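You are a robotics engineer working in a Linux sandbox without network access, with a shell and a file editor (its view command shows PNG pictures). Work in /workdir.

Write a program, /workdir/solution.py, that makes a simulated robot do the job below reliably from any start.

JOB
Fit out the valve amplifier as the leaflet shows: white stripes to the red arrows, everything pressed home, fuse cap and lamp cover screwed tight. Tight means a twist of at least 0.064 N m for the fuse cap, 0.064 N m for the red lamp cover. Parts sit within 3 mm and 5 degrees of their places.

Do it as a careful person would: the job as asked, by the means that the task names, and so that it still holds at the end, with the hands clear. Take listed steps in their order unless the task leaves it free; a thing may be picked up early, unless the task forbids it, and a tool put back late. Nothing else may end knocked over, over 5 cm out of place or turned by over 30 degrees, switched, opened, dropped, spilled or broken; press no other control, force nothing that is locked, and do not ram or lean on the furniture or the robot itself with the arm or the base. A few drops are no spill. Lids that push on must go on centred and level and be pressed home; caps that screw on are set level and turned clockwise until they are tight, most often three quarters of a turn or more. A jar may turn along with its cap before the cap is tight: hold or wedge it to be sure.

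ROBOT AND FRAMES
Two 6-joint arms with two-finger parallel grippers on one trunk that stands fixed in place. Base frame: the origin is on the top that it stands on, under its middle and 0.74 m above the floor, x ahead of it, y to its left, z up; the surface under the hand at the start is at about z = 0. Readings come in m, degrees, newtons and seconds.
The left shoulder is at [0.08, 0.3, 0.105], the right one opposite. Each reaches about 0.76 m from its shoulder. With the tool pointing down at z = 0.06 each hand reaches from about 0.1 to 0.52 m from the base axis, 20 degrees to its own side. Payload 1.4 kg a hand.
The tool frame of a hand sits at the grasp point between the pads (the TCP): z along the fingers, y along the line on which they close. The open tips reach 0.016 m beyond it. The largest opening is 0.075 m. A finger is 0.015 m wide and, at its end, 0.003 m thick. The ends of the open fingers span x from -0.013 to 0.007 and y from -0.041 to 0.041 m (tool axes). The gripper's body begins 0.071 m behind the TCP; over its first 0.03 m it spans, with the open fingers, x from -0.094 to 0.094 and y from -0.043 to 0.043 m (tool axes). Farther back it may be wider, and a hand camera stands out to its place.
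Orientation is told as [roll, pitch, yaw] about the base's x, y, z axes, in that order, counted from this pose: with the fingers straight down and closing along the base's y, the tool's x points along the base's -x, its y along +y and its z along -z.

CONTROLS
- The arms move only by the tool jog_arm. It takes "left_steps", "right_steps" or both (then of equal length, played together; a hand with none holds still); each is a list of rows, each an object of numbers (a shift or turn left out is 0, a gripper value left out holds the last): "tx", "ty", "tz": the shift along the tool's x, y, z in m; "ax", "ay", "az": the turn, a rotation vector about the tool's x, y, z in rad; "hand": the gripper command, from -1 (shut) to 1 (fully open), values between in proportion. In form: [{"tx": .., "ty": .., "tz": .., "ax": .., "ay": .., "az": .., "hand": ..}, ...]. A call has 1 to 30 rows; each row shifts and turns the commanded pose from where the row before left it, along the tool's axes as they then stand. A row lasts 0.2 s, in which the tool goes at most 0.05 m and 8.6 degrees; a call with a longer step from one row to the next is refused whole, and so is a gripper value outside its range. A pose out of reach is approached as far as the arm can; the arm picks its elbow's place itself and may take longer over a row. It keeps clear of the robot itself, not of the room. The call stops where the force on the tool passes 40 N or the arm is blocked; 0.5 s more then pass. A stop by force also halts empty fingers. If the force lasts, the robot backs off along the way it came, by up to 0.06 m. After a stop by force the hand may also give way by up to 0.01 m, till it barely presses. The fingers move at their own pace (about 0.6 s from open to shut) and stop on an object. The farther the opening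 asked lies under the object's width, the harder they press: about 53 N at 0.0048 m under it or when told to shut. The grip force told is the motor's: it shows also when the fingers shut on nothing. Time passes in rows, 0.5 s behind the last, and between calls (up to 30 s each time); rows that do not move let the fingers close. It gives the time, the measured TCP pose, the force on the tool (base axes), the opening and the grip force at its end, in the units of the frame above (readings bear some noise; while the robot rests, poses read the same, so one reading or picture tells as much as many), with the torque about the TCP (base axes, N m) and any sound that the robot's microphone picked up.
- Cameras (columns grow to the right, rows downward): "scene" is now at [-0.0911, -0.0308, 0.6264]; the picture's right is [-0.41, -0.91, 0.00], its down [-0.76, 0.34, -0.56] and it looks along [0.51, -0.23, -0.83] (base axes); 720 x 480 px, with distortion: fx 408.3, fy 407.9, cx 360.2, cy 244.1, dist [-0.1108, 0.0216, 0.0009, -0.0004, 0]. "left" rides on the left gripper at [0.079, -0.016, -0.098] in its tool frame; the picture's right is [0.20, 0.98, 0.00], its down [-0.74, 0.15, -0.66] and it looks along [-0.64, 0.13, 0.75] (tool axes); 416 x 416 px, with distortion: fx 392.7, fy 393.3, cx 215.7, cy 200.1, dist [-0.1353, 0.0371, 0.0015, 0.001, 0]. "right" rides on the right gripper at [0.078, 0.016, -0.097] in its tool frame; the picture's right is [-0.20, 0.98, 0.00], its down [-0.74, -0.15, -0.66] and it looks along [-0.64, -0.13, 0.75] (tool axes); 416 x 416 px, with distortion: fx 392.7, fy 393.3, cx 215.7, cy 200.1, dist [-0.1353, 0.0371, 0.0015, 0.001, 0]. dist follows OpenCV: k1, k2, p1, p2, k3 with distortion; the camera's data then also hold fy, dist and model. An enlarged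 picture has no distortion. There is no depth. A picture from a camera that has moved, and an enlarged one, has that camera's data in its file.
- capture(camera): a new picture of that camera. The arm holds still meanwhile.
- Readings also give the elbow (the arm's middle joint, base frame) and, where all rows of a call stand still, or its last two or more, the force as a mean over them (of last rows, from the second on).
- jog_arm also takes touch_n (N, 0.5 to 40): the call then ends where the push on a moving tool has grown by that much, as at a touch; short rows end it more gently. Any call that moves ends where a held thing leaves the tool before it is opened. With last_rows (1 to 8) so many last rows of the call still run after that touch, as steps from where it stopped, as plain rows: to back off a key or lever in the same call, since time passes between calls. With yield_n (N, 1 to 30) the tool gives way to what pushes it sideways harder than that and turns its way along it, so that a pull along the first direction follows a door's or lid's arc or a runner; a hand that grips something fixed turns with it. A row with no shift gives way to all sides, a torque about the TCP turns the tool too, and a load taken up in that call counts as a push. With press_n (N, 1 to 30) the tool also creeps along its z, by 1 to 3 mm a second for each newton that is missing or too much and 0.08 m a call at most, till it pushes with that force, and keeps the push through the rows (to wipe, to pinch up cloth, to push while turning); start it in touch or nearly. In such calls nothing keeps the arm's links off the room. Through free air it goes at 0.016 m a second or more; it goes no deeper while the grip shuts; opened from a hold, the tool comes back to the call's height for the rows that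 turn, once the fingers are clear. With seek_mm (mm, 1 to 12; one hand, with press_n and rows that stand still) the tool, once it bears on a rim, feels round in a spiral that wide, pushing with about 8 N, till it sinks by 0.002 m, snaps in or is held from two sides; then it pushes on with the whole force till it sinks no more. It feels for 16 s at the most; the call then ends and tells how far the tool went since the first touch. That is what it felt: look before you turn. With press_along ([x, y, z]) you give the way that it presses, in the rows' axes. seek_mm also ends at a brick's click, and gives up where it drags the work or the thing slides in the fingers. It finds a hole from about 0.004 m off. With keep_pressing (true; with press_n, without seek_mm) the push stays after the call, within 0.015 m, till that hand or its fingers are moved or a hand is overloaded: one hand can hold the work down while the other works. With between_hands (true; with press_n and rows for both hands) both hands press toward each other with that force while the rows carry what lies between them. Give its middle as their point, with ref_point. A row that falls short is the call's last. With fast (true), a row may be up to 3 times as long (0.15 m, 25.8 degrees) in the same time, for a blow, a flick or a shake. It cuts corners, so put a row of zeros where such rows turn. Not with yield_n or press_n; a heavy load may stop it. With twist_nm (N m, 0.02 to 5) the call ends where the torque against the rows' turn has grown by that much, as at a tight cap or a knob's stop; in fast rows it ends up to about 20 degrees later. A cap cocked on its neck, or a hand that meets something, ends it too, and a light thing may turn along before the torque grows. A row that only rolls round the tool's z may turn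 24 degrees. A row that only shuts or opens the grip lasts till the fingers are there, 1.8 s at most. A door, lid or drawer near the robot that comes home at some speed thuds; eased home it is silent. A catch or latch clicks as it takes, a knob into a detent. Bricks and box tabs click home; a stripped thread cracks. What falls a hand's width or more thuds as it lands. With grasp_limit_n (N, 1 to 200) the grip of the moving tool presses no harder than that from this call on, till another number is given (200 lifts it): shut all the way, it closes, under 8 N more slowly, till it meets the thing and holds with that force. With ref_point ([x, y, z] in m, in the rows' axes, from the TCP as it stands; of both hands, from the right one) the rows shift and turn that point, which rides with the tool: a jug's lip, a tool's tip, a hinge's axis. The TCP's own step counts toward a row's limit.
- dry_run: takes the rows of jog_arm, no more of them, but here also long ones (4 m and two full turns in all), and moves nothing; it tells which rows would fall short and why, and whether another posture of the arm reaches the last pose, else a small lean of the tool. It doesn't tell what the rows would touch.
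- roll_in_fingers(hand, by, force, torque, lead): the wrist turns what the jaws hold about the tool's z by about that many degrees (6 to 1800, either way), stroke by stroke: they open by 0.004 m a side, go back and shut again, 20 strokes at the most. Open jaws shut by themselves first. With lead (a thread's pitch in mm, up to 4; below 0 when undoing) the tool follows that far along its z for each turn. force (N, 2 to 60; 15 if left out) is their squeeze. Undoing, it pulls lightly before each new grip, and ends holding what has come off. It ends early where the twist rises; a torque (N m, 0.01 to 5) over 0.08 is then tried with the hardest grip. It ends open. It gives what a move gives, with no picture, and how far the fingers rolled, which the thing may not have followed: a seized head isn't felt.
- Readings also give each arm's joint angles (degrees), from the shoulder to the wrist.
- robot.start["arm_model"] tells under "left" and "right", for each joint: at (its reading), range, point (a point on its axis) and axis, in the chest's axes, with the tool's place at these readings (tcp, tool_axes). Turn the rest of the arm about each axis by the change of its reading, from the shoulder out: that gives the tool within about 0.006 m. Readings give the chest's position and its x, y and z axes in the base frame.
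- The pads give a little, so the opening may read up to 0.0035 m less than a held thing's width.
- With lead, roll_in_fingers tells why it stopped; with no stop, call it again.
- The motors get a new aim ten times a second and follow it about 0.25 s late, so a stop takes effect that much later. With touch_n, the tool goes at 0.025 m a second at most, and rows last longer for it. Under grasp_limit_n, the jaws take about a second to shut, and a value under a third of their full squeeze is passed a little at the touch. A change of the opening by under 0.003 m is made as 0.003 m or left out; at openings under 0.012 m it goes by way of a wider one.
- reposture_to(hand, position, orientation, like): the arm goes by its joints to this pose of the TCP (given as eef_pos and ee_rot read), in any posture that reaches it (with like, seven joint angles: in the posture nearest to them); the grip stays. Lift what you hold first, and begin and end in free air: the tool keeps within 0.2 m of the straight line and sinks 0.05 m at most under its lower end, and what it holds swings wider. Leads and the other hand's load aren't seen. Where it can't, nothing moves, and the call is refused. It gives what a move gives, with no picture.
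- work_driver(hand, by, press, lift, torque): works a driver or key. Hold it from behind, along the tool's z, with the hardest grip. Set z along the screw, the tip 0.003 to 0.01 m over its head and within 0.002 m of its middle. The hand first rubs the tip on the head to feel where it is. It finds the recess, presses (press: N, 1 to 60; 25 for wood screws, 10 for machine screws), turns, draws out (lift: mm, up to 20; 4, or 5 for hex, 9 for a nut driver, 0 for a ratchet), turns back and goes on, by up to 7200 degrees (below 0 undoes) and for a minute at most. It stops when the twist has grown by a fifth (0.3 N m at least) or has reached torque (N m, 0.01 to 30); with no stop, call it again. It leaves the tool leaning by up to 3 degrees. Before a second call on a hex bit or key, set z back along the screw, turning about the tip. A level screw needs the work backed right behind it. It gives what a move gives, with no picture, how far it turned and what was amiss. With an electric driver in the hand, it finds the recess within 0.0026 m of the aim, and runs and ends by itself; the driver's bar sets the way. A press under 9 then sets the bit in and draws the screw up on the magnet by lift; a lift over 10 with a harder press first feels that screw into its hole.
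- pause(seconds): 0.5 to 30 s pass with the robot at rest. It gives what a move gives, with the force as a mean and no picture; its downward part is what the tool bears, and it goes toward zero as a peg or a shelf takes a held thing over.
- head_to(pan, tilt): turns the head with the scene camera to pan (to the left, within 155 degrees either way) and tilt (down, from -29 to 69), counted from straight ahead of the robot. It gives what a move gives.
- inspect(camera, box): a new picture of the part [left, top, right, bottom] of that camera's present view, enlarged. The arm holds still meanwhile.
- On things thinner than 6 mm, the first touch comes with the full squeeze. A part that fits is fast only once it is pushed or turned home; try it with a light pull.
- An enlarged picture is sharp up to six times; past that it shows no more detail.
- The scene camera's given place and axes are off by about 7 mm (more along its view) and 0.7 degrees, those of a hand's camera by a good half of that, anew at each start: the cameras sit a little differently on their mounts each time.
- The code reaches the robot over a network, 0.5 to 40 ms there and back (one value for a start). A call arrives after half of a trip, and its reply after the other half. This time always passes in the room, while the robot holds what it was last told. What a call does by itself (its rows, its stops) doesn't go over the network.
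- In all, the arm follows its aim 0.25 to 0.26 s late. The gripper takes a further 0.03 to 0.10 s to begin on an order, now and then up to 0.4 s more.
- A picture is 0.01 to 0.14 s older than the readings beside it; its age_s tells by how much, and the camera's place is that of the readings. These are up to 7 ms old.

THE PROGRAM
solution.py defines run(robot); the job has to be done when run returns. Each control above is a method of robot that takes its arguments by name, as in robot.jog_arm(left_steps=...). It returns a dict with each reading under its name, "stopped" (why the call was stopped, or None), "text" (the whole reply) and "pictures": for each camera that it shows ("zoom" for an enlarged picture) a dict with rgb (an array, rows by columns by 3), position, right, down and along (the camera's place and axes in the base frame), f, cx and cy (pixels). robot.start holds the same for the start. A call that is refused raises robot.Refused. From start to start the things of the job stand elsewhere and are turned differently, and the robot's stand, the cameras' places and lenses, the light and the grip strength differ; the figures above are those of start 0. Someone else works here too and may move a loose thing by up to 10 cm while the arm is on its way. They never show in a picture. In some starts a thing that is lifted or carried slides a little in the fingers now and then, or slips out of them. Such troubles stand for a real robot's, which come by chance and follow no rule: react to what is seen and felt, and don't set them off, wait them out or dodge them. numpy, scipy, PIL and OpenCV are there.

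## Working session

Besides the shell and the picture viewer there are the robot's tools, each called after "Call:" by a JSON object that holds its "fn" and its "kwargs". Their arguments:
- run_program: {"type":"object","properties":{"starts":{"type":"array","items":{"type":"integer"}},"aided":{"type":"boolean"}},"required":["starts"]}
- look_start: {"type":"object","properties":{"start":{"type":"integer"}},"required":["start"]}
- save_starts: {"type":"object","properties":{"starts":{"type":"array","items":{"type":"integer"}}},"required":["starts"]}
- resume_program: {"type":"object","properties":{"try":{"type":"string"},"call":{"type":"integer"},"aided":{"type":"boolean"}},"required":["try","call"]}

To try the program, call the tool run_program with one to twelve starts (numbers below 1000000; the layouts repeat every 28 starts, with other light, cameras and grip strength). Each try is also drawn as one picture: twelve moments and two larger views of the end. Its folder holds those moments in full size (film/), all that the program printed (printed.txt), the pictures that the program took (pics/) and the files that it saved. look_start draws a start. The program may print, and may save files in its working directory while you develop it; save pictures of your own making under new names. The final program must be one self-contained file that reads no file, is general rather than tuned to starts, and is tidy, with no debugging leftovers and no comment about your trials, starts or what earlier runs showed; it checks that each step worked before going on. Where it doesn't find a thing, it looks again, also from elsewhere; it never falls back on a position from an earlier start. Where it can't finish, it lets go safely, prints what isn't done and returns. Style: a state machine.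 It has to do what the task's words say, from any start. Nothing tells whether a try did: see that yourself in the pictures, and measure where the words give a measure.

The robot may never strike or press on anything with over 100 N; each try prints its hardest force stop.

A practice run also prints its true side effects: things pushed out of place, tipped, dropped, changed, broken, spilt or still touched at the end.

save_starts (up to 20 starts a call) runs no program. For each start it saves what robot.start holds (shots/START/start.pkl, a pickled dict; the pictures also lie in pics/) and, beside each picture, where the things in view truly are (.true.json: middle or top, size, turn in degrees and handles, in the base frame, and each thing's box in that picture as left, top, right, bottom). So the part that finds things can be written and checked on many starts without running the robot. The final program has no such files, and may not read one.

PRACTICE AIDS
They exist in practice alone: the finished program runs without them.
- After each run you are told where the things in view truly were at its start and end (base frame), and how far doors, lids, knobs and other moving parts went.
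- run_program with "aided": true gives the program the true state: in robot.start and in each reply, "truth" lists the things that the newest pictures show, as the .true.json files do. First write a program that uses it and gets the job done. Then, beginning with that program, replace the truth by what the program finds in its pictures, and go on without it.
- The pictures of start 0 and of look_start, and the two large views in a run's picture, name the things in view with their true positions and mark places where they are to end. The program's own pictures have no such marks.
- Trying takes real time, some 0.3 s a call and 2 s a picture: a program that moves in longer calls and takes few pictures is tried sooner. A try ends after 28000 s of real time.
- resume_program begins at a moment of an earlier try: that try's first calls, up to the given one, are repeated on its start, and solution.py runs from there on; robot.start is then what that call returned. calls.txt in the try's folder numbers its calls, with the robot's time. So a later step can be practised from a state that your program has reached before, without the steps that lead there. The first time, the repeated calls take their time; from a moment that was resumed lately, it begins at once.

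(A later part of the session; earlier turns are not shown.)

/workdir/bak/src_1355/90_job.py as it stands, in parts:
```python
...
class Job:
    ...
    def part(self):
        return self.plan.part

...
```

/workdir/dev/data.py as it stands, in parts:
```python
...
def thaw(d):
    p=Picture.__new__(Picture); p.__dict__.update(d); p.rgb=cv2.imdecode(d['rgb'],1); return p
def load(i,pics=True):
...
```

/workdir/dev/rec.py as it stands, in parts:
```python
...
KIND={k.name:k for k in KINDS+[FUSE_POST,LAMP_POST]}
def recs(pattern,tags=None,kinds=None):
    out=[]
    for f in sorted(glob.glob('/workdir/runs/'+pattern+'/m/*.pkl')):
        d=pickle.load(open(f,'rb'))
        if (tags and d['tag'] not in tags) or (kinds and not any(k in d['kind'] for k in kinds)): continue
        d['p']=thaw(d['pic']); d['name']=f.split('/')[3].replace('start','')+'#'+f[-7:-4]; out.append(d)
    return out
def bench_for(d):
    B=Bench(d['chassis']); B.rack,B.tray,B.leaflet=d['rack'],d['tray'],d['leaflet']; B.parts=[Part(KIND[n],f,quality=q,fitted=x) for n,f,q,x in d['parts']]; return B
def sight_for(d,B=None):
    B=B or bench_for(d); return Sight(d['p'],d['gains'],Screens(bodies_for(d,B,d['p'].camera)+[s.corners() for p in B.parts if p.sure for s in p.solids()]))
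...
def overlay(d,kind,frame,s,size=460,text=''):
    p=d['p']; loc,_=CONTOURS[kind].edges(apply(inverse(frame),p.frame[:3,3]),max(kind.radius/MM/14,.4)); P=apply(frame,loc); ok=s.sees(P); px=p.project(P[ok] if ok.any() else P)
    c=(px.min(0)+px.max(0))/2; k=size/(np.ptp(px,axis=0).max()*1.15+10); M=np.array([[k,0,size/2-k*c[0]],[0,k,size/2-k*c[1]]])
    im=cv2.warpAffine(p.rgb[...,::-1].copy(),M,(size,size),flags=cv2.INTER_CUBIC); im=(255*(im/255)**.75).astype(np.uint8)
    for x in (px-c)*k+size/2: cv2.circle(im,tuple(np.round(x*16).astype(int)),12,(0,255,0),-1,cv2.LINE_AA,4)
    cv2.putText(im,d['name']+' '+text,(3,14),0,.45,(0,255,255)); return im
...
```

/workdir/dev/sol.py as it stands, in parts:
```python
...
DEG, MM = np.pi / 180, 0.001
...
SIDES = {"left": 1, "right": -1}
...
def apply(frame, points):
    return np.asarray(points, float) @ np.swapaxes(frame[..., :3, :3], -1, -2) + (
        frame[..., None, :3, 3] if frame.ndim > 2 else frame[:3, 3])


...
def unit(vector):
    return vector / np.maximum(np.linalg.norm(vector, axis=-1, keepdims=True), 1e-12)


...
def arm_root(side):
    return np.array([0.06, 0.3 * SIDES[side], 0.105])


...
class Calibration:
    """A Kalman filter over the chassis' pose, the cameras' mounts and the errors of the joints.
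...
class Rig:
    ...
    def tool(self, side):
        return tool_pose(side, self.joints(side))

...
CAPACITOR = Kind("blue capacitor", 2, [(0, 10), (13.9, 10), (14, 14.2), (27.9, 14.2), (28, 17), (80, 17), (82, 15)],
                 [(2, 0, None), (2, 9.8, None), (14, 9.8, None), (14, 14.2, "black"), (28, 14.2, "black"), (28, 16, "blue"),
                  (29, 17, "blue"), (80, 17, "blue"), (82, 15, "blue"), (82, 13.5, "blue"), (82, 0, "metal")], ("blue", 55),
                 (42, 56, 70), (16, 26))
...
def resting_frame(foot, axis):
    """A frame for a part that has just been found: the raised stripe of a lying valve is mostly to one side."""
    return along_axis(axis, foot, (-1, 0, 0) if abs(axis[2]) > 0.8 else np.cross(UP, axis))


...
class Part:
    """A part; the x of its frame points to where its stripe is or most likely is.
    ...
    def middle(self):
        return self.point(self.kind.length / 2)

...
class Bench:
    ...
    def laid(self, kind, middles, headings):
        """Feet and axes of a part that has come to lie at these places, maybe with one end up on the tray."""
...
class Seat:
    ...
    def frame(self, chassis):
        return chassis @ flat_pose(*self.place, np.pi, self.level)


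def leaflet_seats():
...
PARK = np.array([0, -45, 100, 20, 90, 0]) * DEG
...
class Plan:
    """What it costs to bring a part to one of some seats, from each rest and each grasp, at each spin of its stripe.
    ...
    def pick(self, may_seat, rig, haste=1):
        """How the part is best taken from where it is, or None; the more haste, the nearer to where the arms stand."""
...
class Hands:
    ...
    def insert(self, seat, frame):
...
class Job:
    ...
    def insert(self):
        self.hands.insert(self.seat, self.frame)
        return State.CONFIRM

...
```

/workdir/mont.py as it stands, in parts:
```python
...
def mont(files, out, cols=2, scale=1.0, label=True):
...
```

```bash
cd /workdir; cat src/70_plan.py
```

```text
# ----------------------------------------------------------------------------
# Planning how a part gets to its seat, by way of rests where it is gripped anew
# ----------------------------------------------------------------------------

PARK = np.array([0, -45, 100, 20, 90, 0]) * DEG
SPINS = 24
SPIN_STEP = 2 * np.pi / SPINS
LEANS = np.array([0] + [sign * lean for lean in (8, 16, 24, 32, 40, 45, 50, 55, 60, 68, 79, 90, 105, 120) for sign in (1, -1)]) * DEG
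FINGER_ROOM, LEAST_GAP, LEAST_MARGIN, HOVER = 0.005, 0.003, 3 * DEG, 0.035
HOPELESS, ARC_STEP = 20.0, 8 * DEG
DECK_RESTS = [(-0.066, -0.045), (0.03, 0.155), (0.0, -0.168)]
RACK_RESTS = [(-0.062, 0.0), (0.062, 0.0)]
TRAY_RESTS = [(x, y) for x in (-0.045, 0.02, 0.085) for y in (-0.04, 0.04)]


@functools.cache
def grasps_of(kind):
    """The ways to hold a part: for each the side, the opening and the tool's pose in the part's frame.

    The fingers close across the axis. With no lean they point down along it; the hand's camera is on the x side.
    """
    heights, solids, grasps = np.linspace(0, kind.length, 100), Part(kind, pose()).solids(), []
    for height, lean in itertools.product(np.array(kind.holds) * MM, LEANS):
        bite = np.clip(kind.radius_at(height) - 0.006, 0.002, 0.006)
        tool = pose(axis_turn(1, lean) @ np.diag([1, -1, -1]), (0, 0, height)) @ pose(place=(0, 0, bite - TIP_Z))
        x, _, z = apply(inverse(tool), heights[:, None] * UP).T
        radius = kind.radius_at(heights[(z < TIP_Z) & (z > -0.04) & (x < FINGER_EDGE_X) & (x > finger_back(z))]).max()
        for side in SIDES:
            palm = hand_spheres(side, 0)
            palm = palm[palm[:, 2] < -0.06]
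            if radius < kind.radius_at(height) + 0.0012 and gaps(solids, apply(tool, palm[:, :3]), palm[:, 3], floor=False) > 0.006:
                grasps.append((side, 2 * (kind.radius + FINGER_ROOM), tool))
    return grasps


def margins(calibration, side, joints):
    return joint_margin(joints - calibration.joint_errors(side, np.zeros(6)))


def empty_hand(side, opening, solids):
    """A router for the open hand while the other arm is parked."""
    return Router(side, solids + idle_arm(other_side(side), PARK), hand_spheres(side, opening))


def room_for(calibration, router, tools):
    """The gap round the arm at tool poses; -1 where it does not reach."""
    joints = joints_for(router.side, tools)
    good = margins(calibration, router.side, joints) > LEAST_MARGIN / 2
    room = np.full(good.shape, -1.0)
    room[good] = router.gaps(joints[good])
    return room


def way_off(calibration, router, tool, length):
    """The shift, between the fingers, by which the tool best gets clear from a pose, and the least gap on that way."""
    back, inward = -tool[:3, 2], unit((arm_root(router.side) - tool[:3, 3]) * (1, 1, 0))
    ways = np.array([back, back + 0.5 * UP, back + 2 * UP, UP, UP + 0.5 * inward, back + UP + inward, back + 0.5 * inward, back + 2 * inward])
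    ways = length * unit(ways - np.outer(ways @ tool[:3, 1], tool[:3, 1]))
    shares = np.array([0.15, 0.4, 0.7, 1.0])
    room = room_for(calibration, router, shifted(tool, ways[:, None] * shares[:, None]))
    best = np.argmax(np.minimum(room, 0.002 + 0.01 * shares).sum(1) + 3 * np.minimum(room.min(1), 0.003) - 0.0002 * np.arange(len(ways)))
    return ways[best], room[best].min()


def way_from(calibration, bench, part, side, opening, tool):
    """The same for the open hand, so far that it is well clear of the part."""
    router, hand = empty_hand(side, opening, bench.obstacles([part]) + part.solids()), hand_spheres(side, opening)
    way = None
    for length in (HOVER, 0.05, 0.065, 0.08):
        longer, room = way_off(calibration, router, tool, length)
        if way is not None and room < 0:
            break
        way = longer
        if gaps(part.solids(), apply(shifted(tool, way), hand[:, :3]), hand[:, 3], floor=False) > 0.009:
            break
    return way, room


@dataclass(eq=False)
class Rest:
    """A pose in which a part may be, but for its spin, and how far it has to be lifted from there."""

    frame: np.ndarray
    lift: float = 0.02
    cost: float = 0.0


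class Hole(Rest):
    """A rest in the rack, which a valve finds as it does a seat."""

    rim = RACK_TOP - 0.002
    ledges, play, slide, slant = (rim,), 0.0008, 0.0065, 20 * DEG


@dataclass
class Pick:
    """How a part is taken: the open hand comes to the tool pose from that pose shifted by the way."""

    cost: float
    side: str
    opening: float
    tool: np.ndarray
    way: np.ndarray


def rest_of(part):
    """The rest in which a part is, and its spin there."""
    if part.stands:
        return Rest(part.frame, max(part.depth + 0.007, 0.02)), 0
    frame = along_axis(part.frame[:3, 2], part.frame[:3, 3])
    return Rest(frame), round(heading((inverse(frame) @ part.frame)[:3, 0]) / SPIN_STEP)


def free_rests(bench, part, solids):
    """Places where a part can be put down: lying on the mat, standing on something flat, or in the rack."""
    kind, spots = part.kind, level_grid((0.1, 0.56), (-0.8, 0.7), 0.0, 0.025).reshape(-1, 3)
    spots = spots[on_mat(bench.chassis, spots, 0.08)]
    room = np.min([gaps(solids, spots[:, None] + height * UP, 0.0, floor=False) for height in (0.003, 0.03)], 0)
    reach = np.min([abs(np.linalg.norm(spots - arm_root(side) * (1, 1, 0), axis=1) - 0.3) for side in SIDES], 0)
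    merit, rests = np.where((room > min(kind.length / 2 + 0.012, FAR - 0.001)) & (reach < 0.2), room - 0.1 * reach, -np.inf), []
    for _ in range(14):
        spot = spots[np.argmax(merit)]
        if np.isinf(merit.max()):
            break
        merit[np.linalg.norm(spots - spot, axis=1) < 0.08] = -np.inf
        feet, axes = bench.laid(kind, np.tile(spot, (12, 1)), heading(circle(12)))
        rests += [Rest(along_axis(axis, foot), cost=0.2) for foot, axis in zip(feet, axes)]
        if kind.radius > 0.004 and not kind.stripe:
            rests.append(Rest(pose(place=spot), cost=0.1))
    raised = [Hole(bench.rack @ flat_pose(*hole, 0, RACK_FOOT), 0.032, 0.3) for hole in RACK_HOLES if kind.stripe]
    for frame, top, places in ((bench.chassis, DECK_Z, DECK_RESTS), (bench.rack, RACK_TOP, RACK_RESTS), (bench.tray, TRAY_TOP, TRAY_RESTS)):
        raised += [Rest(frame @ flat_pose(*place, 0, top), cost=0.3) for place in places if 0.006 < kind.radius < 0.012]
    above = [rest.frame[:3, 3] + (rest.lift - 0.02 + kind.radius + 0.012) * UP for rest in raised]
    return rests + list(itertools.compress(raised, gaps(solids, np.reshape(above, (-1, 1, 3)), kind.radius, floor=False) > 0.006))


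def crowding(gap):
    return 0.8 * np.clip(1.3 - gap / 0.01, 0, 1) ** 2 + 0.15 * np.clip(1 - gap / 0.03, 0, 1)


class Reaches:
    """All the ways in which an arm can hold a part at some rests; the fields are arrays of equal length."""

    def __init__(self, calibration, solids, part, rests, grasps, slant=0.15):
        frames, lifts = np.reshape([rest.frame for rest in rests], (-1, 4, 4)), np.array([rest.lift for rest in rests])
        holds = spun(np.arange(SPINS) * SPIN_STEP)[:, None] @ np.array([tool for _, _, tool in grasps])
        upward = np.einsum("ri,sgij->rsgj", frames[:, 2, :3], holds[..., :3, 1:3])
        level = (upward[..., 1] < -0.45) & (abs(upward[..., 0]) < slant)
        cameras = np.array([tool @ calibration.mount(side) for side, _, tool in grasps])[:, :3, 3]
        end_on, rows = abs(unit(cameras - UP * part.kind.length / 2)[:, 2]) > END_ON, []
        for side, opening in sorted({grasp[:2] for grasp in grasps}):
            rest, spin, grasp = np.nonzero(level & [grasp[:2] == (side, opening) for grasp in grasps])
            tools = frames[rest] @ holds[spin, grasp]
            joints, above = (joints_for(side, shifted(tools, share * lifts[rest, None] * UP)) for share in (0, 1))
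            margin = np.minimum(margins(calibration, side, joints), margins(calibration, side, above))
            good, router = np.flatnonzero(margin > LEAST_MARGIN), empty_hand(side, opening, solids)
            for batch in np.array_split(good, 1 + len(good) // 400):
                gap = router.gaps(joints[batch])
                cost = crowding(gap) + 0.2 * np.clip(1 - margin[batch] / (15 * DEG), 0, 1) + 0.25 * (1 + tools[batch, 2, 2])
                cost += abs(tools[batch, 2, 1]) + 0.3 * end_on[grasp[batch]] + part.dislike(side, joints[batch])
                rows.append(np.column_stack([rest[batch], spin[batch], grasp[batch], cost, joints[batch]])[gap > LEAST_GAP])
        table = np.concatenate(rows)
        self.rest, self.spin, self.grasp = table[:, :3].T.astype(int)
        self.cost, self.joints = table[:, 3], table[:, 4:]

    def least(self, rows, count, values):
        """For each row and spin, the least of these ways' costs added to a table's values at the opposite spin."""
        best = np.full((count, SPINS), np.inf)
        np.minimum.at(best, rows, self.cost[:, None] + np.take_along_axis(values, (self.spin[:, None] - np.arange(SPINS)) % SPINS, 1))
        return best


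def detour(posture, joints):
    """The cost of getting from where the arm is; it makes a new plan keep to the last one."""
    return 0.3 * np.tanh(sweep(posture, joints) / 8)


class TightSpot:
    """The search for some hold on a part that is too far away or too close to other things for the plain ones.

    A hold is given by the tool's three angles, the height on the part, how far the fingertips pass
    its axis, where across the pads that lies, how much the way in is steeper than the tool, and how
    much nearer one finger comes to the part than the other.
    """

    def __init__(self, calibration, solids, part, side, posture, haste):
        self.calibration, self.part, self.side, self.posture, self.haste = calibration, part, side, posture, haste
        kind, self.router = part.kind, empty_hand(side, 0.0, solids)
        self.low = np.array([-75 * DEG, -60 * DEG, -np.pi, 0.018 if kind.stripe else 0.003, 0.0015, -0.01, 0.0, -kind.radius / 4])
        self.high = np.array([75 * DEG, 60 * DEG, np.pi, kind.length - 0.004, 0.008, 0.004, 1.5, kind.radius / 4])
        heights = np.union1d(kind.heights, np.linspace(0, kind.length, 9))[:, None, None]
        self.skin = apply(part.frame, (heights * UP + kind.radius_at(heights) * circle(12)).reshape(-1, 3))
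        self.shut = hand_spheres(side, 0.0)
        self.parting = hand_spheres(side, 1.0) - self.shut

    def holds(self, values):
        """Tool poses, openings and ways in."""
        pitch, slant, roll, height, bite, across, steeper, aside = np.clip(values, self.low, self.high).T
        turn = axis_turn(2, heading(self.part.middle - arm_root(self.side))) @ axis_turn(1, pitch) @ axis_turn(0, slant)
        pad = np.column_stack([np.maximum(across, finger_back(TIP_Z - bite) + 0.003), 0 * bite, TIP_Z - bite])
        tools = pose(turn @ axis_turn(2, roll) @ TOOL_DOWN, self.part.point(height)) @ pose(place=-pad)
        x, y, z = np.moveaxis(apply(inverse(tools), self.skin), -1, 0)
        between = (z < TIP_Z + 0.006) & (x < FINGER_EDGE_X + 0.006) & (x > finger_back(z) - 0.006)
        half = np.maximum(np.where(between, abs(y), 0).max(1), self.part.kind.radius_at(height))
        return shifted(tools, aside[:, None] * tools[:, :3, 1]), 2 * (half + 0.0035), HOVER * unit(steeper[:, None] * UP - tools[:, :3, 2])

    def rate(self, values):
        """How good holds are, and their least gaps."""
        tools, openings, ways = self.holds(values)
        skew = np.arcsin(np.minimum(abs(tools[:, :3, 1] @ self.part.frame[:3, 2]), 1))
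        path = joints_for(self.side, shifted(tools, np.array([0, 0.5, 1])[:, None, None] * ways))
        good = (margins(self.calibration, self.side, path).min(0) > LEAST_MARGIN) & (openings < FULL_OPENING)
        good &= (skew < 25 * DEG) | (self.part.kind.length < 0.03)
        palm, room = self.shut[self.shut[:, 2] < -0.06], np.full(len(values), -1.0)
        if good.any():
            self.router.on_tool = self.shut + self.parting * openings[good, None, None]
            room[good] = np.min([self.router.gaps(joints[good]) for joints in path]
                                + [gaps(self.part.solids(), apply(tools[good], palm[:, :3]), palm[:, 3], floor=False)], 0)
        merit = np.minimum(room, 0.007) + 0.8 * np.clip(values[:, 4], 0, 0.005) - 0.007 * np.minimum(skew, 100 * DEG - skew)
        bother = 0.01 * self.haste * detour(self.posture, path[2]) + 0.003 * self.part.dislike(self.side, path[0])
        bother -= 0.3 * np.minimum(own_arm_gaps(self.side, path[0]), 0)
        lean = np.arccos(np.clip(-tools[:, :3, 2] @ self.part.frame[:3, 2], -1, 1))
        if self.part.kind.length < 0.05:
            bother += 0.004 * np.clip(lean - 50 * DEG, 0, 50 * DEG) + 0.1 * abs(values[:, 3] - self.part.kind.holds[-1] * MM)
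        return merit - np.nan_to_num(bother) - 0.002 * abs(tools[:, 2, 1]) - 0.6 * abs(values[:, 7]), room

    def picks(self):
        """Some good holds that differ from one another; after setbacks, a light brush against other things is put up with."""
        values = np.random.default_rng(self.part.setbacks).uniform(self.low, self.high, (6000, len(self.low)))
        least = 0.0005 - 0.001 * min(self.part.setbacks, 3)
        merits, found = self.rate(values)[0], []
        spread = (self.high - self.low) * (0.06, 0.06, 0.025, 0.15, 0.2, 0.2, 0.2, 0.2)
        while len(found) < 6 and merits.max() > -0.5:
            seed = values[np.argmax(merits)]
            merits[np.linalg.norm(values[:, :3] - seed[:3], axis=1) < 0.5] = -1
            found.append(seed + climb(lambda offsets, _: self.rate(seed + offsets)[0], spread, 8, 64))
        holds = zip(*self.rate(np.array(found)), *self.holds(np.array(found))) if found else ()
        return [Pick(HOPELESS / 2 - 100 * merit, self.side, opening, tool, way) for merit, room, tool, opening, way in holds if room > least]


class Plan:
    """What it costs to bring a part to one of some seats, from each rest and each grasp, at each spin of its stripe.

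    Rests keep clear of the later solids, which are those of the parts still to be seated.
    """

    def __init__(self, calibration, bench, part, seats, later):
        self.calibration, self.bench, self.part, self.seats, self.later = calibration, bench, part, seats, later
        kind, solids = part.kind, bench.obstacles([part]) + later
        self.grasps = grasps_of(kind)
        self.rests = free_rests(bench, part, solids)
        between = Reaches(calibration, solids, part, self.rests, self.grasps)
        self.to_seat = np.full((len(self.grasps), SPINS), np.inf)
        ways = self.seat_ways(self.grasps)
        np.minimum.at(self.to_seat, (ways.grasp, ways.spin), ways.cost)
        if not kind.stripe:
            self.to_seat[:] = self.to_seat.min(1, keepdims=True)
        self.by_rest = np.full(self.to_seat.shape, np.inf)
        for _ in range(4):
            onward = between.least(between.rest, len(self.rests), np.minimum(self.to_seat, self.by_rest)[between.grasp])
            self.from_rest = np.minimum(onward, HOPELESS) + np.array([1 + rest.cost for rest in self.rests])[:, None]
            self.by_rest = between.least(between.grasp, len(self.grasps), self.from_rest[between.rest])

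    def seat_ways(self, grasps):
        kind = self.part.kind
        rests = [Rest(seat.frame(self.bench.chassis), seat.lift) for seat in self.seats]
        ways = Reaches(self.calibration, self.bench.obstacles([self.part]), self.part, rests, grasps)
        lean = np.array([np.arctan2(-tool[0, 2], -tool[2, 2]) for _, _, tool in grasps])[ways.grasp]
        ways.cost += (10 if kind in SCREWED else 4) * ((lean - 12 * DEG) / (45 * DEG)) ** 2
        foot = apply(inverse(np.array([tool @ self.calibration.mount(side) for side, _, tool in grasps])), [(0, 0, -self.seats[0].view)])[:, 0]
        ways.cost += 6 * np.maximum(-foot[:, 1] / foot[:, 2] - 0.36, 0)[ways.grasp]
        if kind.stripe:
            turn = abs(wrap(ways.spin * SPIN_STEP))
            ways.cost += np.where((turn < 50 * DEG) & (lean > -20 * DEG), 0.3 * turn, np.inf)
        return ways

    def pick(self, may_seat, rig, haste=1):
        """How the part is best taken from where it is, or None; the more haste, the nearer to where the arms stand."""
        rest, spin = rest_of(self.part)
        solids, postures = self.bench.obstacles([self.part]), {side: rig.joints(side) for side in SIDES}
        ways = Reaches(self.calibration, solids, self.part, [rest], self.grasps, 0.3)
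        facing = abs(wrap(np.arange(SPINS) * SPIN_STEP)) < 1.5 * SPIN_STEP
        direct = may_seat & (facing | self.part.stripe_seen | (not self.part.kind.stripe))
        onward = np.minimum(np.where(direct, self.to_seat, np.inf), self.by_rest)
        now = np.array([postures[side] for side, _, _ in self.grasps])[ways.grasp]
        costs = ways.cost + onward[ways.grasp, (ways.spin - spin) % SPINS] + haste * detour(now, ways.joints)
        for index in np.argsort(costs)[:min(25, np.sum(costs < HOPELESS))]:
            side, opening, _ = self.grasps[ways.grasp[index]]
            tool = tool_pose(side, ways.joints[index])
            way, room = way_from(self.calibration, self.bench, self.part, side, opening, tool)
            if room > 0.002 and rig.would_reach(side, tool):
                return Pick(costs[index], side, opening, tool, way)
        picks = [pick for side in SIDES for pick in TightSpot(self.calibration, solids, self.part, side, postures[side], haste).picks()]
        return next((pick for pick in sorted(picks, key=lambda pick: pick.cost) if rig.would_reach(pick.side, pick.tool)), None)

    def puts(self, side, opening, grip, may_seat, may_rack):
        """The seats and rests for a part that is held so, best first, each with the part's pose there."""
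        spin = heading(inverse(grip)[:3, 1]) + np.pi / 2
        whole, choices = round(spin / SPIN_STEP), []
        if may_seat:
            turn = whole * SPIN_STEP if self.part.kind.stripe else spin
            ways = self.seat_ways([(side, opening, spun(-turn) @ inverse(grip))])
            costs = np.where((ways.spin == whole % SPINS) | (not self.part.kind.stripe), ways.cost, np.inf)
            choices += [(cost, self.seats[rest], self.seats[rest].frame(self.bench.chassis) @ spun(at * SPIN_STEP - turn))
                        for cost, rest, at in zip(costs, ways.rest, ways.spin)]
        solids = self.bench.obstacles([self.part])
        router = empty_hand(side, opening, solids)
        for rests, later in ((self.rests, self.later), (self.rests, []), (self.tipped_rests(), [])):
            ways = Reaches(self.calibration, solids + later, self.part, rests, [(side, opening, spun(-spin) @ inverse(grip))], 0.75)
            costs = ways.cost + (self.from_rest[ways.rest, (ways.spin - whole) % SPINS] if rests is self.rests else 0)
            choices += [(cost, rests[rest], rests[rest].frame @ spun(at * SPIN_STEP - spin))
                        for cost, rest, at in zip(costs, ways.rest, ways.spin) if may_rack or not isinstance(rests[rest], Hole)]
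            for cost, place, frame in sorted((choice for choice in choices if np.isfinite(choice[0])), key=lambda choice: choice[0])[:40]:
                column = shifted(frame @ inverse(grip), np.linspace(0, place.lift, 5)[:, None] * UP)
                if room_for(self.calibration, router, column).min() > 0.001:
                    yield place, frame
            choices = []

    def tipped_rests(self):
        """Poses on the mat from which the part falls over into a rest, for a hold that allows nothing better."""
        rests = []
        for rest, tip in itertools.product(self.rests, (-50 * DEG, -25 * DEG, 25 * DEG, 50 * DEG)):
            if abs(rest.frame[2, 2]) < 0.8 and (abs(tip) < 30 * DEG or self.part.kind.length < 0.05):
                frame = rest.frame @ pose(axis_turn(1, tip))
                middle = apply(rest.frame, UP * self.part.kind.length / 2) - apply(frame, UP * self.part.kind.length / 2)
                rests.append(Rest(shifted(frame, np.append(middle[:2], 0.0015 - Part(self.part.kind, frame).corners()[:, 2].min()))))
        return rests


def pressing_hold(calibration, bench, part):
    """How the fingertips best come down on the top of a part in its seat; or None."""
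    kind = part.kind
    opening = 2 * (kind.radius_at(kind.length - 0.003) - 0.0045)
    tools = pose(axis_turn(1, LEANS[:11]) @ np.diag([1, -1, -1]), kind.length * UP) @ pose(place=-TIP_Z * UP)
    grasps = [(side, opening, tool) for side in SIDES for tool in tools]
    ways = Reaches(calibration, bench.obstacles([part]), part, [Rest(part.frame, 0.01)], grasps)
    costs = ways.cost + 6 * (np.tile(LEANS[:11], 2)[ways.grasp] - 8 * DEG) ** 2
    for index in np.argsort(costs)[:25]:
        side = grasps[ways.grasp[index]][0]
        tool = tool_pose(side, ways.joints[index])
        way, room = way_from(calibration, bench, part, side, opening, shifted(tool, 0.004 * UP))
        if room > 0.002:
            return Pick(costs[index], side, opening, tool, way)
    return None


def turning_hold(calibration, bench, part):
    """The hold on a cap in which it can be turned farthest, and the tool's poses clockwise from there; or None for both."""
    spins, holds = -np.arange(0, 2 * np.pi - 0.01, ARC_STEP), []
    for side, opening, grasp in grasps_of(part.kind):
        tools = pose(place=part.frame[:3, 3]) @ spun(spins) @ grasp
        room = room_for(calibration, empty_hand(side, opening, bench.obstacles([part])), tools)
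        joints = joints_for(side, tools)
        free = (room > 0.004) & (sweep(joints, np.roll(joints, 1, 0)) < 3) & (grasp[2, 2] < -0.6)
        free &= apply(grasp, TIP_Z * UP)[2] < part.kind.holds[0] * MM
        for first in np.flatnonzero(free):
            arc = (first + np.arange(min(np.argmin(np.roll(free, -first)), 20))) % len(spins)
            if len(arc) > 3:
                cost = 20 / len(arc) + crowding(room[arc].min()) + 3 * (1 + grasp[2, 2]) + part.dislike(side, joints[first])
                holds.append((cost, side, opening, tools[arc]))
    for cost, side, opening, tools in sorted(holds, key=lambda hold: hold[0])[:25]:
        way, room = way_from(calibration, bench, part, side, opening, tools[0])
        if room > 0.002:
            return Pick(cost, side, opening, tools[0], way), tools
    return None, None
```

```bash
cd /workdir; export OMP_NUM_THREADS=1 OPENBLAS_NUM_THREADS=1; cat dev/symb.py | head -30; cat > /tmp/w/f3.py <<'E'
import sys; sys.path.insert(0,'/workdir/dev')
from rec import *
import sol
d=pickle.load(open(f'/workdir/runs/039_start7/m/018.pkl','rb')); d['p']=thaw(d['pic']); d['name']='x'
B=bench_for(d); K=CAPACITOR; C=Calibration(pickle.load(open('/workdir/shots/7/start.pkl','rb')))
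class R:
    def joints(s,side): return PARK
    def would_reach(s,*a): return True
f,a=B.laid(K,apply(B.chassis,(.351,.252,.017)),np.array(215*DEG)); p=Part(K,resting_frame(f,a),quality=1); B.parts.append(p)
seat=[s for s in leaflet_seats() if s.kind is K][0]
for p.setbacks in (0,3):
    pk=Plan(C,B,p,[seat],[]).pick(True,R()); print(pk and (pk.cost,pk.side,pk.opening,pk.tool[:3,2]*100))
print([np.linalg.norm(p.middle-arm_root(s)) for s in SIDES])
E
python3 /tmp/w/f3.py
```

```text
from data import *
KIND={k.name:k for k in KINDS}; LAY=pickle.load(open('/workdir/dev/layouts.pkl','rb'))
def bench_of(i):
    d=LAY[i]; B=Bench(d['chassis']); B.rack,B.tray,B.leaflet=d['rack'],d['tray'],d['leaflet']; B.parts=[Part(KIND[n],resting_frame(f[:3,3],f[:3,2]),stripe_seen=True) for n,f in d['parts']]
    return B,Calibration(pickle.load(open(f'/workdir/shots/{i}/start.pkl','rb')))
def future(B,seats): return [s for seat in seats if not seat.done for s in Part(seat.kind,seat.frame(B.chassis)).solids()]
class PO:
    joints=lambda s:PARK
    would_reach=lambda s,t:own_arm_gaps(s,joints_for(s,t))[0]>-.012
def leg(B,C,p,seat,seats,may):
    pl=Plan(C,B,p,[seat],future(B,seats)); pk=pl.pick(may,PO)
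    if not pk or pk.cost>HOPELESS: return ('NOPICK' if not pk else 'NOPLAN(seat %.1f)'%pl.to_seat.min())+str(apply(inverse(B.chassis),p.middle)[:2]*100),None
    grip=inverse(pk.tool)@p.frame; ch=next(pl.puts(pk.side,pk.opening,grip,may,True),None)
    if not ch: return 'NOPUT',None
    where,p.frame=ch; T=inverse(grip); lean=np.arctan2(-(spun(-heading(T[:3,1])-np.pi/2)@T)[0,2],-T[2,2])/DEG
    return '%s%s%.0f%s '%('!'*int(pk.cost>7),pk.side[0],lean,'S' if isinstance(where,Seat) else 'h' if isinstance(where,Hole) else 's' if p.stands else 'l'),where
def exposed(B,C,p,seats):
    step=min(s.step for s in seats if s.kind is p.kind)
    before=[x for s in seats if not s.done and s.step<=step and not(s.kind is p.kind and sum(q.kind is p.kind and not q.done for q in seats)==1) for x in Part(s.kind,s.frame(B.chassis)).solids()]
    if gaps(before,p.middle+[[0,0,.05]],.09,floor=False)>.05: return False
    return Reaches(C,B.obstacles([p])+before,p,[rest_of(p)[0]],grasps_of(p.kind),.3).cost.min(initial=9)>1.1
if __name__=='__main__':
  for i in map(int,sys.argv[1:]):
    B,C=bench_of(i); seats=leaflet_seats(); t0=time.time(); o=[]; legs=0
    for p in B.parts:
        if exposed(B,C,p,seats):
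            t,w=leg(B,C,p,[s for s in seats if s.kind is p.kind][0],seats,False); legs+=1; o.append('*'+p.kind.name[:4]+':'+t.strip())
    for seat in seats:
        parts=[p for p in B.parts if p.kind is seat.kind and not p.fitted]
        if not parts: o.append('-'); continue
(np.float64(10.140114574738822), 'left', np.float64(0.04105235216622493), array([ 71.3, -19. , -67.5]))
(np.float64(10.212552560177636), 'left', np.float64(0.041), array([ 66.4, -32.9, -67.1]))
[np.float64(0.709155111095699), np.float64(0.7042920771777963)]
```

```bash
cd /workdir; export OMP_NUM_THREADS=1 OPENBLAS_NUM_THREADS=1; cat > /tmp/w/cv.py <<'E'
import sys; sys.path.insert(0,'/workdir/dev')
from rec import *
for d in recs('03[4-9]*',None,['cover','fuse cap']):
    p=d['p']; K=KIND[d['kind']]; part=Part(K,d['frame'])
    e=(part.middle-d['truth'][0])*1000 if d['truth'] else None
    ray=unit(part.middle-p.frame[:3,3])
    print(d['name'],d['tag'],K.name[:4],'zoom' if not p.distortion.any() else '    ','z %.1f'%(part.middle[2]*1000),'dist %.0f'%(np.linalg.norm(part.middle-p.frame[:3,3])*1000),'view %.0f'%(np.arccos(-ray@d['frame'][:3,2])/DEG),'' if e is None else 'err %s along %.1f'%(e,e@ray))
E
python3 /tmp/w/cv.py
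```

```text
034_0#197 check fuse      z 7.2 dist 266 view 47 
034_0#198 check fuse      z 9.7 dist 161 view 68 
034_0#199 check fuse      z 9.4 dist 164 view 71 
034_0#200 check fuse      z 7.0 dist 214 view 47 
034_0#201 check fuse      z 8.8 dist 178 view 74 
034_0#202 check fuse      z 10.4 dist 174 view 72 
034_0#203 check red       z 10.3 dist 203 view 81 
034_0#204 check red       z 10.8 dist 181 view 124 
034_0#205 hand red  zoom z 44.7 dist 149 view 119 
034_0#206 hand red  zoom z 31.2 dist 149 view 120 
034_0#207 hand red  zoom z 30.9 dist 149 view 120 
034_0#208 hand red  zoom z 30.4 dist 149 view 120 
034_0#209 check red       z 9.8 dist 200 view 103 
034_0#210 check red       z 10.9 dist 259 view 103 
034_0#211 check red       z 12.0 dist 182 view 81 
034_0#212 check fuse      z 6.1 dist 345 view 52 
034_0#213 check fuse      z 9.4 dist 180 view 74 
034_0#214 check fuse      z 10.2 dist 416 view 48 
034_0#215 check fuse      z 9.7 dist 178 view 77 
034_0#216 check red       z 12.4 dist 196 view 87 
034_0#217 check red       z 11.6 dist 184 view 80 
034_0#218 check red       z 10.4 dist 263 view 95 
034_0#219 check red       z 12.1 dist 187 view 18 
034_0#220 hand red  zoom z 31.5 dist 157 view 19 
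034_0#221 hand red  zoom z 56.5 dist 157 view 19 
034_0#222 check red       z 35.3 dist 177 view 34 
034_0#223 hand red  zoom z 65.7 dist 148 view 43 
034_0#224 hand red  zoom z 115.9 dist 148 view 43 
034_0#225 hand red  zoom z 114.8 dist 148 view 43 
034_0#226 confirm red  zoom z 81.7 dist 173 view 33 
034_0#227 confirm red  zoom z 81.4 dist 177 view 41 
034_0#228 check fuse      z 6.5 dist 330 view 44 
034_0#229 check fuse      z 7.8 dist 184 view 27 
034_0#230 hand fuse zoom z 33.6 dist 158 view 10 
034_0#231 hand fuse zoom z 31.9 dist 158 view 10 
034_0#232 check fuse      z 7.9 dist 177 view 35 
034_0#233 hand fuse zoom z 41.8 dist 148 view 45 
034_0#234 hand fuse zoom z 116.8 dist 147 view 45 
034_0#235 confirm fuse zoom z 86.6 dist 174 view 38 
034_0#236 confirm fuse zoom z 86.8 dist 179 view 45 
034_1#169 check fuse      z 6.0 dist 264 view 41 err [-2.  -1.8 -3. ] along 0.7
034_1#170 check fuse      z 5.7 dist 157 view 68 err [ 0.3 -1.  -3.3] along 2.0
034_1#171 check fuse      z 5.9 dist 258 view 33 err [-1.8 -0.4 -3.1] along 1.8
034_1#172 check fuse      z 5.7 dist 158 view 64 err [-0.3 -2.5 -3.3] along 3.1
034_1#173 check red       z 17.6 dist 258 view 99 err [-1.9  1.5  1.6] along -1.5
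034_1#174 check red       z 16.4 dist 163 view 64 err [-0.6  0.5  0.4] along -0.1
034_1#175 hand red  zoom z 48.0 dist 129 view 57 err [-0.8 -0.1 -1. ] along 1.3
034_1#176 hand red  zoom z 33.3 dist 126 view 45 err [-4.7 -0.7  5.3] along -7.0
034_1#177 hand red  zoom z 30.5 dist 126 view 45 err [-5.  -0.4  4.5] along -6.6
034_1#178 check red       z 12.0 dist 202 view 79 err [-3.5  0.3  4. ] along -4.5
034_1#179 check red       z 12.4 dist 167 view 82 err [-1.9  0.8  4.4] along -4.3
034_1#180 hand red  zoom z 38.0 dist 137 view 89 err [-2.2  0.9  4. ] along -3.8
034_1#181 hand red  zoom z 54.9 dist 137 view 88 err [0.  2.6 1.9] along -1.0
034_1#182 check red       z 36.7 dist 170 view 45 err [-0.3  2.1  1.7] along -2.3
034_1#183 hand red  zoom z 67.2 dist 133 view 49 err [-0.5  1.4  2.2] along -2.3
034_1#184 hand red  zoom z 116.0 dist 133 view 49 err [-1.6  1.6 -1. ] along -0.5
034_1#185 hand red  zoom z 113.7 dist 133 view 48 err [-0.8  1.2 -0.3] along -0.4
034_1#186 confirm red  zoom z 79.8 dist 155 view 37 err [-3.8  0.4  0.8] along -2.9
034_1#187 confirm red  zoom z 78.5 dist 170 view 41 err [-2.9  0.1 -0.5] along -0.0
034_1#188 check fuse      z 7.2 dist 277 view 20 err [ 0.3  2.1 -1.8] along 1.5
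034_1#189 check fuse      z 6.3 dist 191 view 15 err [-1.5 -2.8 -2.7] along 3.3
034_1#190 check fuse      z 7.4 dist 337 view 45 err [-2.4  0.1 -1.6] along -0.0
034_1#191 check fuse      z 5.9 dist 171 view 72 err [-0.6 -2.  -3.1] along 1.6
034_1#192 check fuse      z 6.0 dist 161 view 71 err [ 0.5 -1.4 -3. ] along 1.3
034_1#193 check fuse      z 6.4 dist 334 view 42 err [-1.8 -0.4 -2.6] along 1.4
034_1#194 check fuse      z 6.5 dist 156 view 65 err [ 0.3 -2.5 -2.5] along 3.0
034_1#195 check fuse      z 7.3 dist 406 view 38 err [-3.  -0.7 -1.7] along -0.5
034_1#196 check fuse      z 6.9 dist 171 view 70 err [ 0.3 -1.5 -2.1] along 1.5
034_1#197 hand fuse zoom z 38.1 dist 131 view 81 err [-0.5 -1.4 -0.9] along 0.3
034_1#198 hand fuse zoom z 25.3 dist 130 view 81 err [0.5 2.4 5.3] along 0.9
034_1#199 check fuse      z 12.9 dist 168 view 38 err [0.2 3.3 3.9] along -3.3
034_1#200 hand fuse zoom z 45.2 dist 133 view 45 err [1.  1.9 5.2] along -3.3
034_1#201 hand fuse zoom z 124.6 dist 133 view 45 err [ 0.1  0.8 -2.4] along 1.9
034_1#202 hand fuse zoom z 123.2 dist 133 view 45 err [ 1.5  1.2 -1.8] along 2.5
034_1#203 hand fuse zoom z 122.7 dist 133 view 45 err [ 1.7  1.3 -1.3] along 2.4
034_1#204 hand fuse zoom z 119.1 dist 133 view 45 err [ 1.6  0.5 -0.9] along 1.7
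034_1#205 hand fuse zoom z 116.9 dist 133 view 45 err [ 1.1  0.6 -1.1] along 1.6
034_1#206 hand fuse zoom z 117.3 dist 133 view 45 err [ 1.8  1.1 -0.7] along 1.9
034_1#207 hand fuse zoom z 117.1 dist 133 view 45 err [ 1.3  1.  -0.9] along 1.7
034_1#208 confirm fuse zoom z 86.7 dist 170 view 31 err [ 2.4 -3.4 -1.3] along 1.8
034_1#209 confirm fuse zoom z 86.2 dist 172 view 40 err [ 3.3 -4.1 -1.8] along 0.2
034_2#158 check fuse      z 6.2 dist 204 view 30 
034_2#159 check fuse      z 7.5 dist 172 view 21 
034_2#160 hand fuse zoom z 41.7 dist 140 view 28 
034_2#161 hand fuse zoom z 116.1 dist 139 view 28 
034_2#162 confirm fuse zoom z 86.4 dist 167 view 22 
034_2#163 confirm fuse zoom z 86.4 dist 172 view 44 
034_2#164 check red       z 15.4 dist 205 view 105 
034_2#165 check red       z 17.2 dist 171 view 101 
034_2#166 hand red  zoom z 46.7 dist 147 view 110 
034_2#167 hand red  zoom z 31.8 dist 147 view 110 
034_2#168 check red       z 10.0 dist 199 view 104 
034_2#169 check red       z 10.2 dist 175 view 93 
034_2#170 hand red  zoom z 42.1 dist 141 view 93 
034_2#171 hand red  zoom z 91.0 dist 142 view 93 
034_2#172 check red       z 69.1 dist 176 view 35 
034_2#173 hand red  zoom z 101.3 dist 141 view 37 
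034_2#174 hand red  zoom z 116.0 dist 141 view 37 
034_2#175 hand red  zoom z 106.0 dist 140 view 37 
034_2#176 hand red  zoom z 107.3 dist 140 view 36 
034_2#177 hand red  zoom z 107.8 dist 140 view 36 
034_2#178 hand red  zoom z 105.4 dist 140 view 36 
034_2#179 hand red  zoom z 106.3 dist 140 view 35 
034_2#180 hand red  zoom z 112.8 dist 140 view 35 
034_2#181 hand red  zoom z 105.1 dist 140 view 35 
034_2#182 confirm red  zoom z 80.3 dist 169 view 25 
034_2#183 confirm red  zoom z 79.5 dist 178 view 42 
034_4#153 check fuse      z 9.2 dist 206 view 44 
034_4#154 check fuse      z 10.3 dist 181 view 4 
034_4#155 hand fuse zoom z 40.4 dist 147 view 8 
034_4#156 hand fuse zoom z 30.0 dist 147 view 8 
034_4#157 check fuse      z 9.4 dist 178 view 37 
034_4#158 hand fuse zoom z 42.8 dist 144 view 44 
034_4#159 hand fuse zoom z 119.5 dist 144 view 44 
034_4#160 confirm fuse zoom z 86.4 dist 171 view 37 
034_4#161 confirm fuse zoom z 86.6 dist 178 view 45 
034_4#162 check red       z 15.4 dist 261 view 104 
034_4#163 check red       z 12.4 dist 178 view 31 
034_4#164 check red       z 12.7 dist 157 view 30 
034_4#165 check red       z 13.2 dist 261 view 85 
034_4#166 check red       z 14.9 dist 261 view 75 
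034_4#167 check red       z 13.9 dist 177 view 95 
034_4#168 check red       z 10.1 dist 176 view 16 
034_4#169 hand red  zoom z 43.6 dist 137 view 10 
034_4#170 hand red  zoom z 115.8 dist 136 view 9 
034_4#171 hand red  zoom z 114.3 dist 136 view 9 
034_4#172 hand red  zoom z 109.8 dist 133 view 10 
034_4#173 hand red  zoom z 107.7 dist 133 view 11 
034_4#174 hand red  zoom z 106.4 dist 133 view 11 
034_4#175 hand red  zoom z 108.6 dist 133 view 12 
034_4#176 hand red  zoom z 107.0 dist 133 view 12 
034_4#177 hand red  zoom z 30.8 dist 134 view 12 
034_4#178 check red       z 10.7 dist 263 view 91 
034_4#179 check red       z 9.8 dist 181 view 92 
034_4#180 hand red  zoom z 40.9 dist 146 view 95 
034_4#181 hand red  zoom z 88.3 dist 146 view 95 
034_4#182 check red       z 68.0 dist 180 view 44 
034_4#183 hand red  zoom z 97.7 dist 148 view 51 
034_4#184 hand red  zoom z 112.4 dist 147 view 50 
034_4#185 confirm red  zoom z 80.0 dist 171 view 40 
034_4#186 confirm red  zoom z 79.5 dist 176 view 42 
034_4#187 confirm red  zoom z 77.7 dist 178 view 41 
034_4#188 confirm red  zoom z 77.9 dist 177 view 40 
039_1#001 check fuse      z 10.5 dist 201 view 44 
039_1#002 check fuse zoom z 10.5 dist 155 view 64 
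039_1#003 hand fuse zoom z 37.8 dist 129 view 77 
039_1#004 hand fuse zoom z 31.7 dist 127 view 77 
039_1#005 check fuse zoom z 13.4 dist 165 view 37 
039_1#006 hand fuse zoom z 39.6 dist 134 view 43 
039_1#007 hand fuse zoom z 115.0 dist 134 view 43 
039_1#008 confirm fuse zoom z 86.2 dist 160 view 38 
039_1#009 confirm fuse zoom z 86.9 dist 162 view 30 
039_1#010 check red       z 16.8 dist 265 view 94 
039_1#011 check red  zoom z 18.4 dist 158 view 65 err [-0.2 -2.4  2.4] along -1.6
039_1#012 hand red  zoom z 50.7 dist 125 view 45 err [1.5 0.6 4.7] along -4.7
039_1#013 hand red  zoom z 29.4 dist 125 view 45 err [-0.3 -3.7  7.4] along -4.9
039_1#014 check red       z 12.9 dist 201 view 73 err [-3.9 -1.5  4.9] along -3.3
039_1#015 check red  zoom z 13.7 dist 164 view 87 err [-3.3 -0.6  5.7] along -5.2
039_1#016 hand red  zoom z 38.6 dist 133 view 94 err [-3.  -0.6  2.6] along -2.4
039_1#017 hand red  zoom z 84.6 dist 133 view 94 err [ 0.4  1.2 -0.4] along -1.0
039_1#018 check red  zoom z 70.7 dist 164 view 45 err [-0.3  2.4  2.7] along -3.6
039_1#019 hand red  zoom z 97.2 dist 139 view 49 err [0.1 1.2 1.2] along -1.6
039_1#020 hand red  zoom z 112.8 dist 140 view 48 err [-1.8  0.2  2.8] along -3.1
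039_1#021 confirm red  zoom z 80.9 dist 198 view 39 err [-2.6  0.6  1.9] along -3.2
039_1#022 confirm red  zoom z 81.3 dist 137 view 21 err [-0.7 -0.7  2.3] along -2.4
039_10#001 check red       z 10.0 dist 270 view 74 
039_10#002 check red  zoom z 10.8 dist 168 view 80 
039_10#003 check red  zoom z 10.3 dist 176 view 94 
039_10#004 hand red  zoom z 35.5 dist 145 view 95 
039_10#005 hand red  zoom z 29.3 dist 145 view 94 
039_10#006 check fuse      z 6.3 dist 267 view 42 
039_10#007 check fuse zoom z 9.2 dist 172 view 43 
039_10#008 hand fuse zoom z 38.1 dist 143 view 50 
039_10#009 hand fuse zoom z 119.2 dist 143 view 50 
039_10#010 confirm fuse zoom z 86.4 dist 171 view 43 
039_10#011 confirm fuse zoom z 86.5 dist 171 view 29 
039_10#012 check red       z 11.1 dist 261 view 102 
039_10#013 check red  zoom z 13.5 dist 170 view 81 
039_10#014 hand red  zoom z 35.1 dist 144 view 87 
039_10#015 hand red  zoom z 89.9 dist 145 view 87 
039_10#016 check red  zoom z 70.8 dist 173 view 35 
039_10#017 hand red  zoom z 102.2 dist 147 view 39 
039_10#018 confirm red  zoom z 75.5 dist 266 view 41 
039_10#019 check red       z 66.1 dist 264 view 81 
039_10#020 check red  zoom z 66.0 dist 178 view 92 
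039_10#021 hand red  zoom z 70.9 dist 141 view 92 
039_4#001 check fuse      z 8.4 dist 205 view 44 
039_4#002 check fuse zoom z 9.0 dist 182 view 3 
039_4#003 hand fuse zoom z 37.6 dist 146 view 7 
039_4#004 hand fuse zoom z 31.5 dist 146 view 7 
039_4#005 check fuse zoom z 8.8 dist 178 view 36 
039_4#006 hand fuse zoom z 42.4 dist 148 view 44 
039_4#007 hand fuse zoom z 116.2 dist 147 view 44 
039_4#008 confirm fuse zoom z 86.5 dist 174 view 37 
039_4#009 confirm fuse zoom z 86.4 dist 201 view 41 
039_4#010 check fuse zoom z 85.8 dist 179 view 37 
039_4#011 confirm fuse zoom z 86.3 dist 179 view 30 
039_4#012 check red       z 15.4 dist 261 view 104 
039_4#013 check red  zoom z 13.3 dist 177 view 33 
039_4#014 check red  zoom z 13.3 dist 173 view 131 
039_4#015 hand red  zoom z 44.8 dist 150 view 128 
039_4#016 hand red  zoom z 35.3 dist 147 view 129 
039_4#017 hand red  zoom z 33.1 dist 147 view 129 
039_4#018 check red       z 11.1 dist 202 view 107 
039_4#019 check red  zoom z 12.3 dist 178 view 89 
039_4#020 check red  zoom z 12.0 dist 182 view 21 
039_4#021 check red  zoom z 12.6 dist 177 view 86 
039_4#022 hand red  zoom z 39.7 dist 147 view 95 
039_4#023 hand red  zoom z 90.4 dist 147 view 95 
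039_4#024 check red  zoom z 69.0 dist 181 view 35 
039_4#025 hand red  zoom z 101.1 dist 148 view 42 
039_4#026 hand red  zoom z 114.9 dist 149 view 41 
039_4#027 confirm red  zoom z 81.8 dist 176 view 33 
039_4#028 confirm red  zoom z 82.3 dist 168 view 30 
```

```bash
cd /workdir; export OMP_NUM_THREADS=1 OPENBLAS_NUM_THREADS=1; cat > /tmp/w/cv2.py <<'E'
import sys; sys.path.insert(0,'/workdir/dev')
from rec import *
out=[]
want=['039_1#018','039_1#020','039_1#021','039_1#022','039_10#016','039_4#024','039_4#026','039_4#027','039_1#015','039_10#013','039_4#022','039_1#016']
for d in recs('039*',None,['cover']):
    if d['name'] in want: out.append(overlay(d,COVER,d['frame'],sight_for(d),400))
mont(out,'/tmp/a.png',4)
E
rm -f /tmp/a.png; python3 /tmp/w/cv2.py
```

```text
Traceback (most recent call last):
  File "/tmp/w/cv2.py", line 2, in <module>
    from rec import *
  File "/workdir/dev/rec.py", line 1, in <module>
    from data import *
  File "/workdir/dev/data.py", line 2, in <module>
    from sol import *
  File "/workdir/dev/sol.py", line 7, in <module>
    import cv2
  File "/tmp/w/cv2.py", line 5, in <module>
    for d in recs('039*',None,['cover']):
             ^^^^
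NameError: name 'recs' is not defined
```

View /tmp/a.png

```text
The path /tmp/a.png does not exist. Please provide a valid path.
```

```bash
cd /workdir; export OMP_NUM_THREADS=1 OPENBLAS_NUM_THREADS=1; mv /tmp/w/cv2.py /tmp/w/cov2.py; rm -rf /tmp/w/__pycache__/cv2*; python3 /tmp/w/cov2.py
```

```text
(no output)
```

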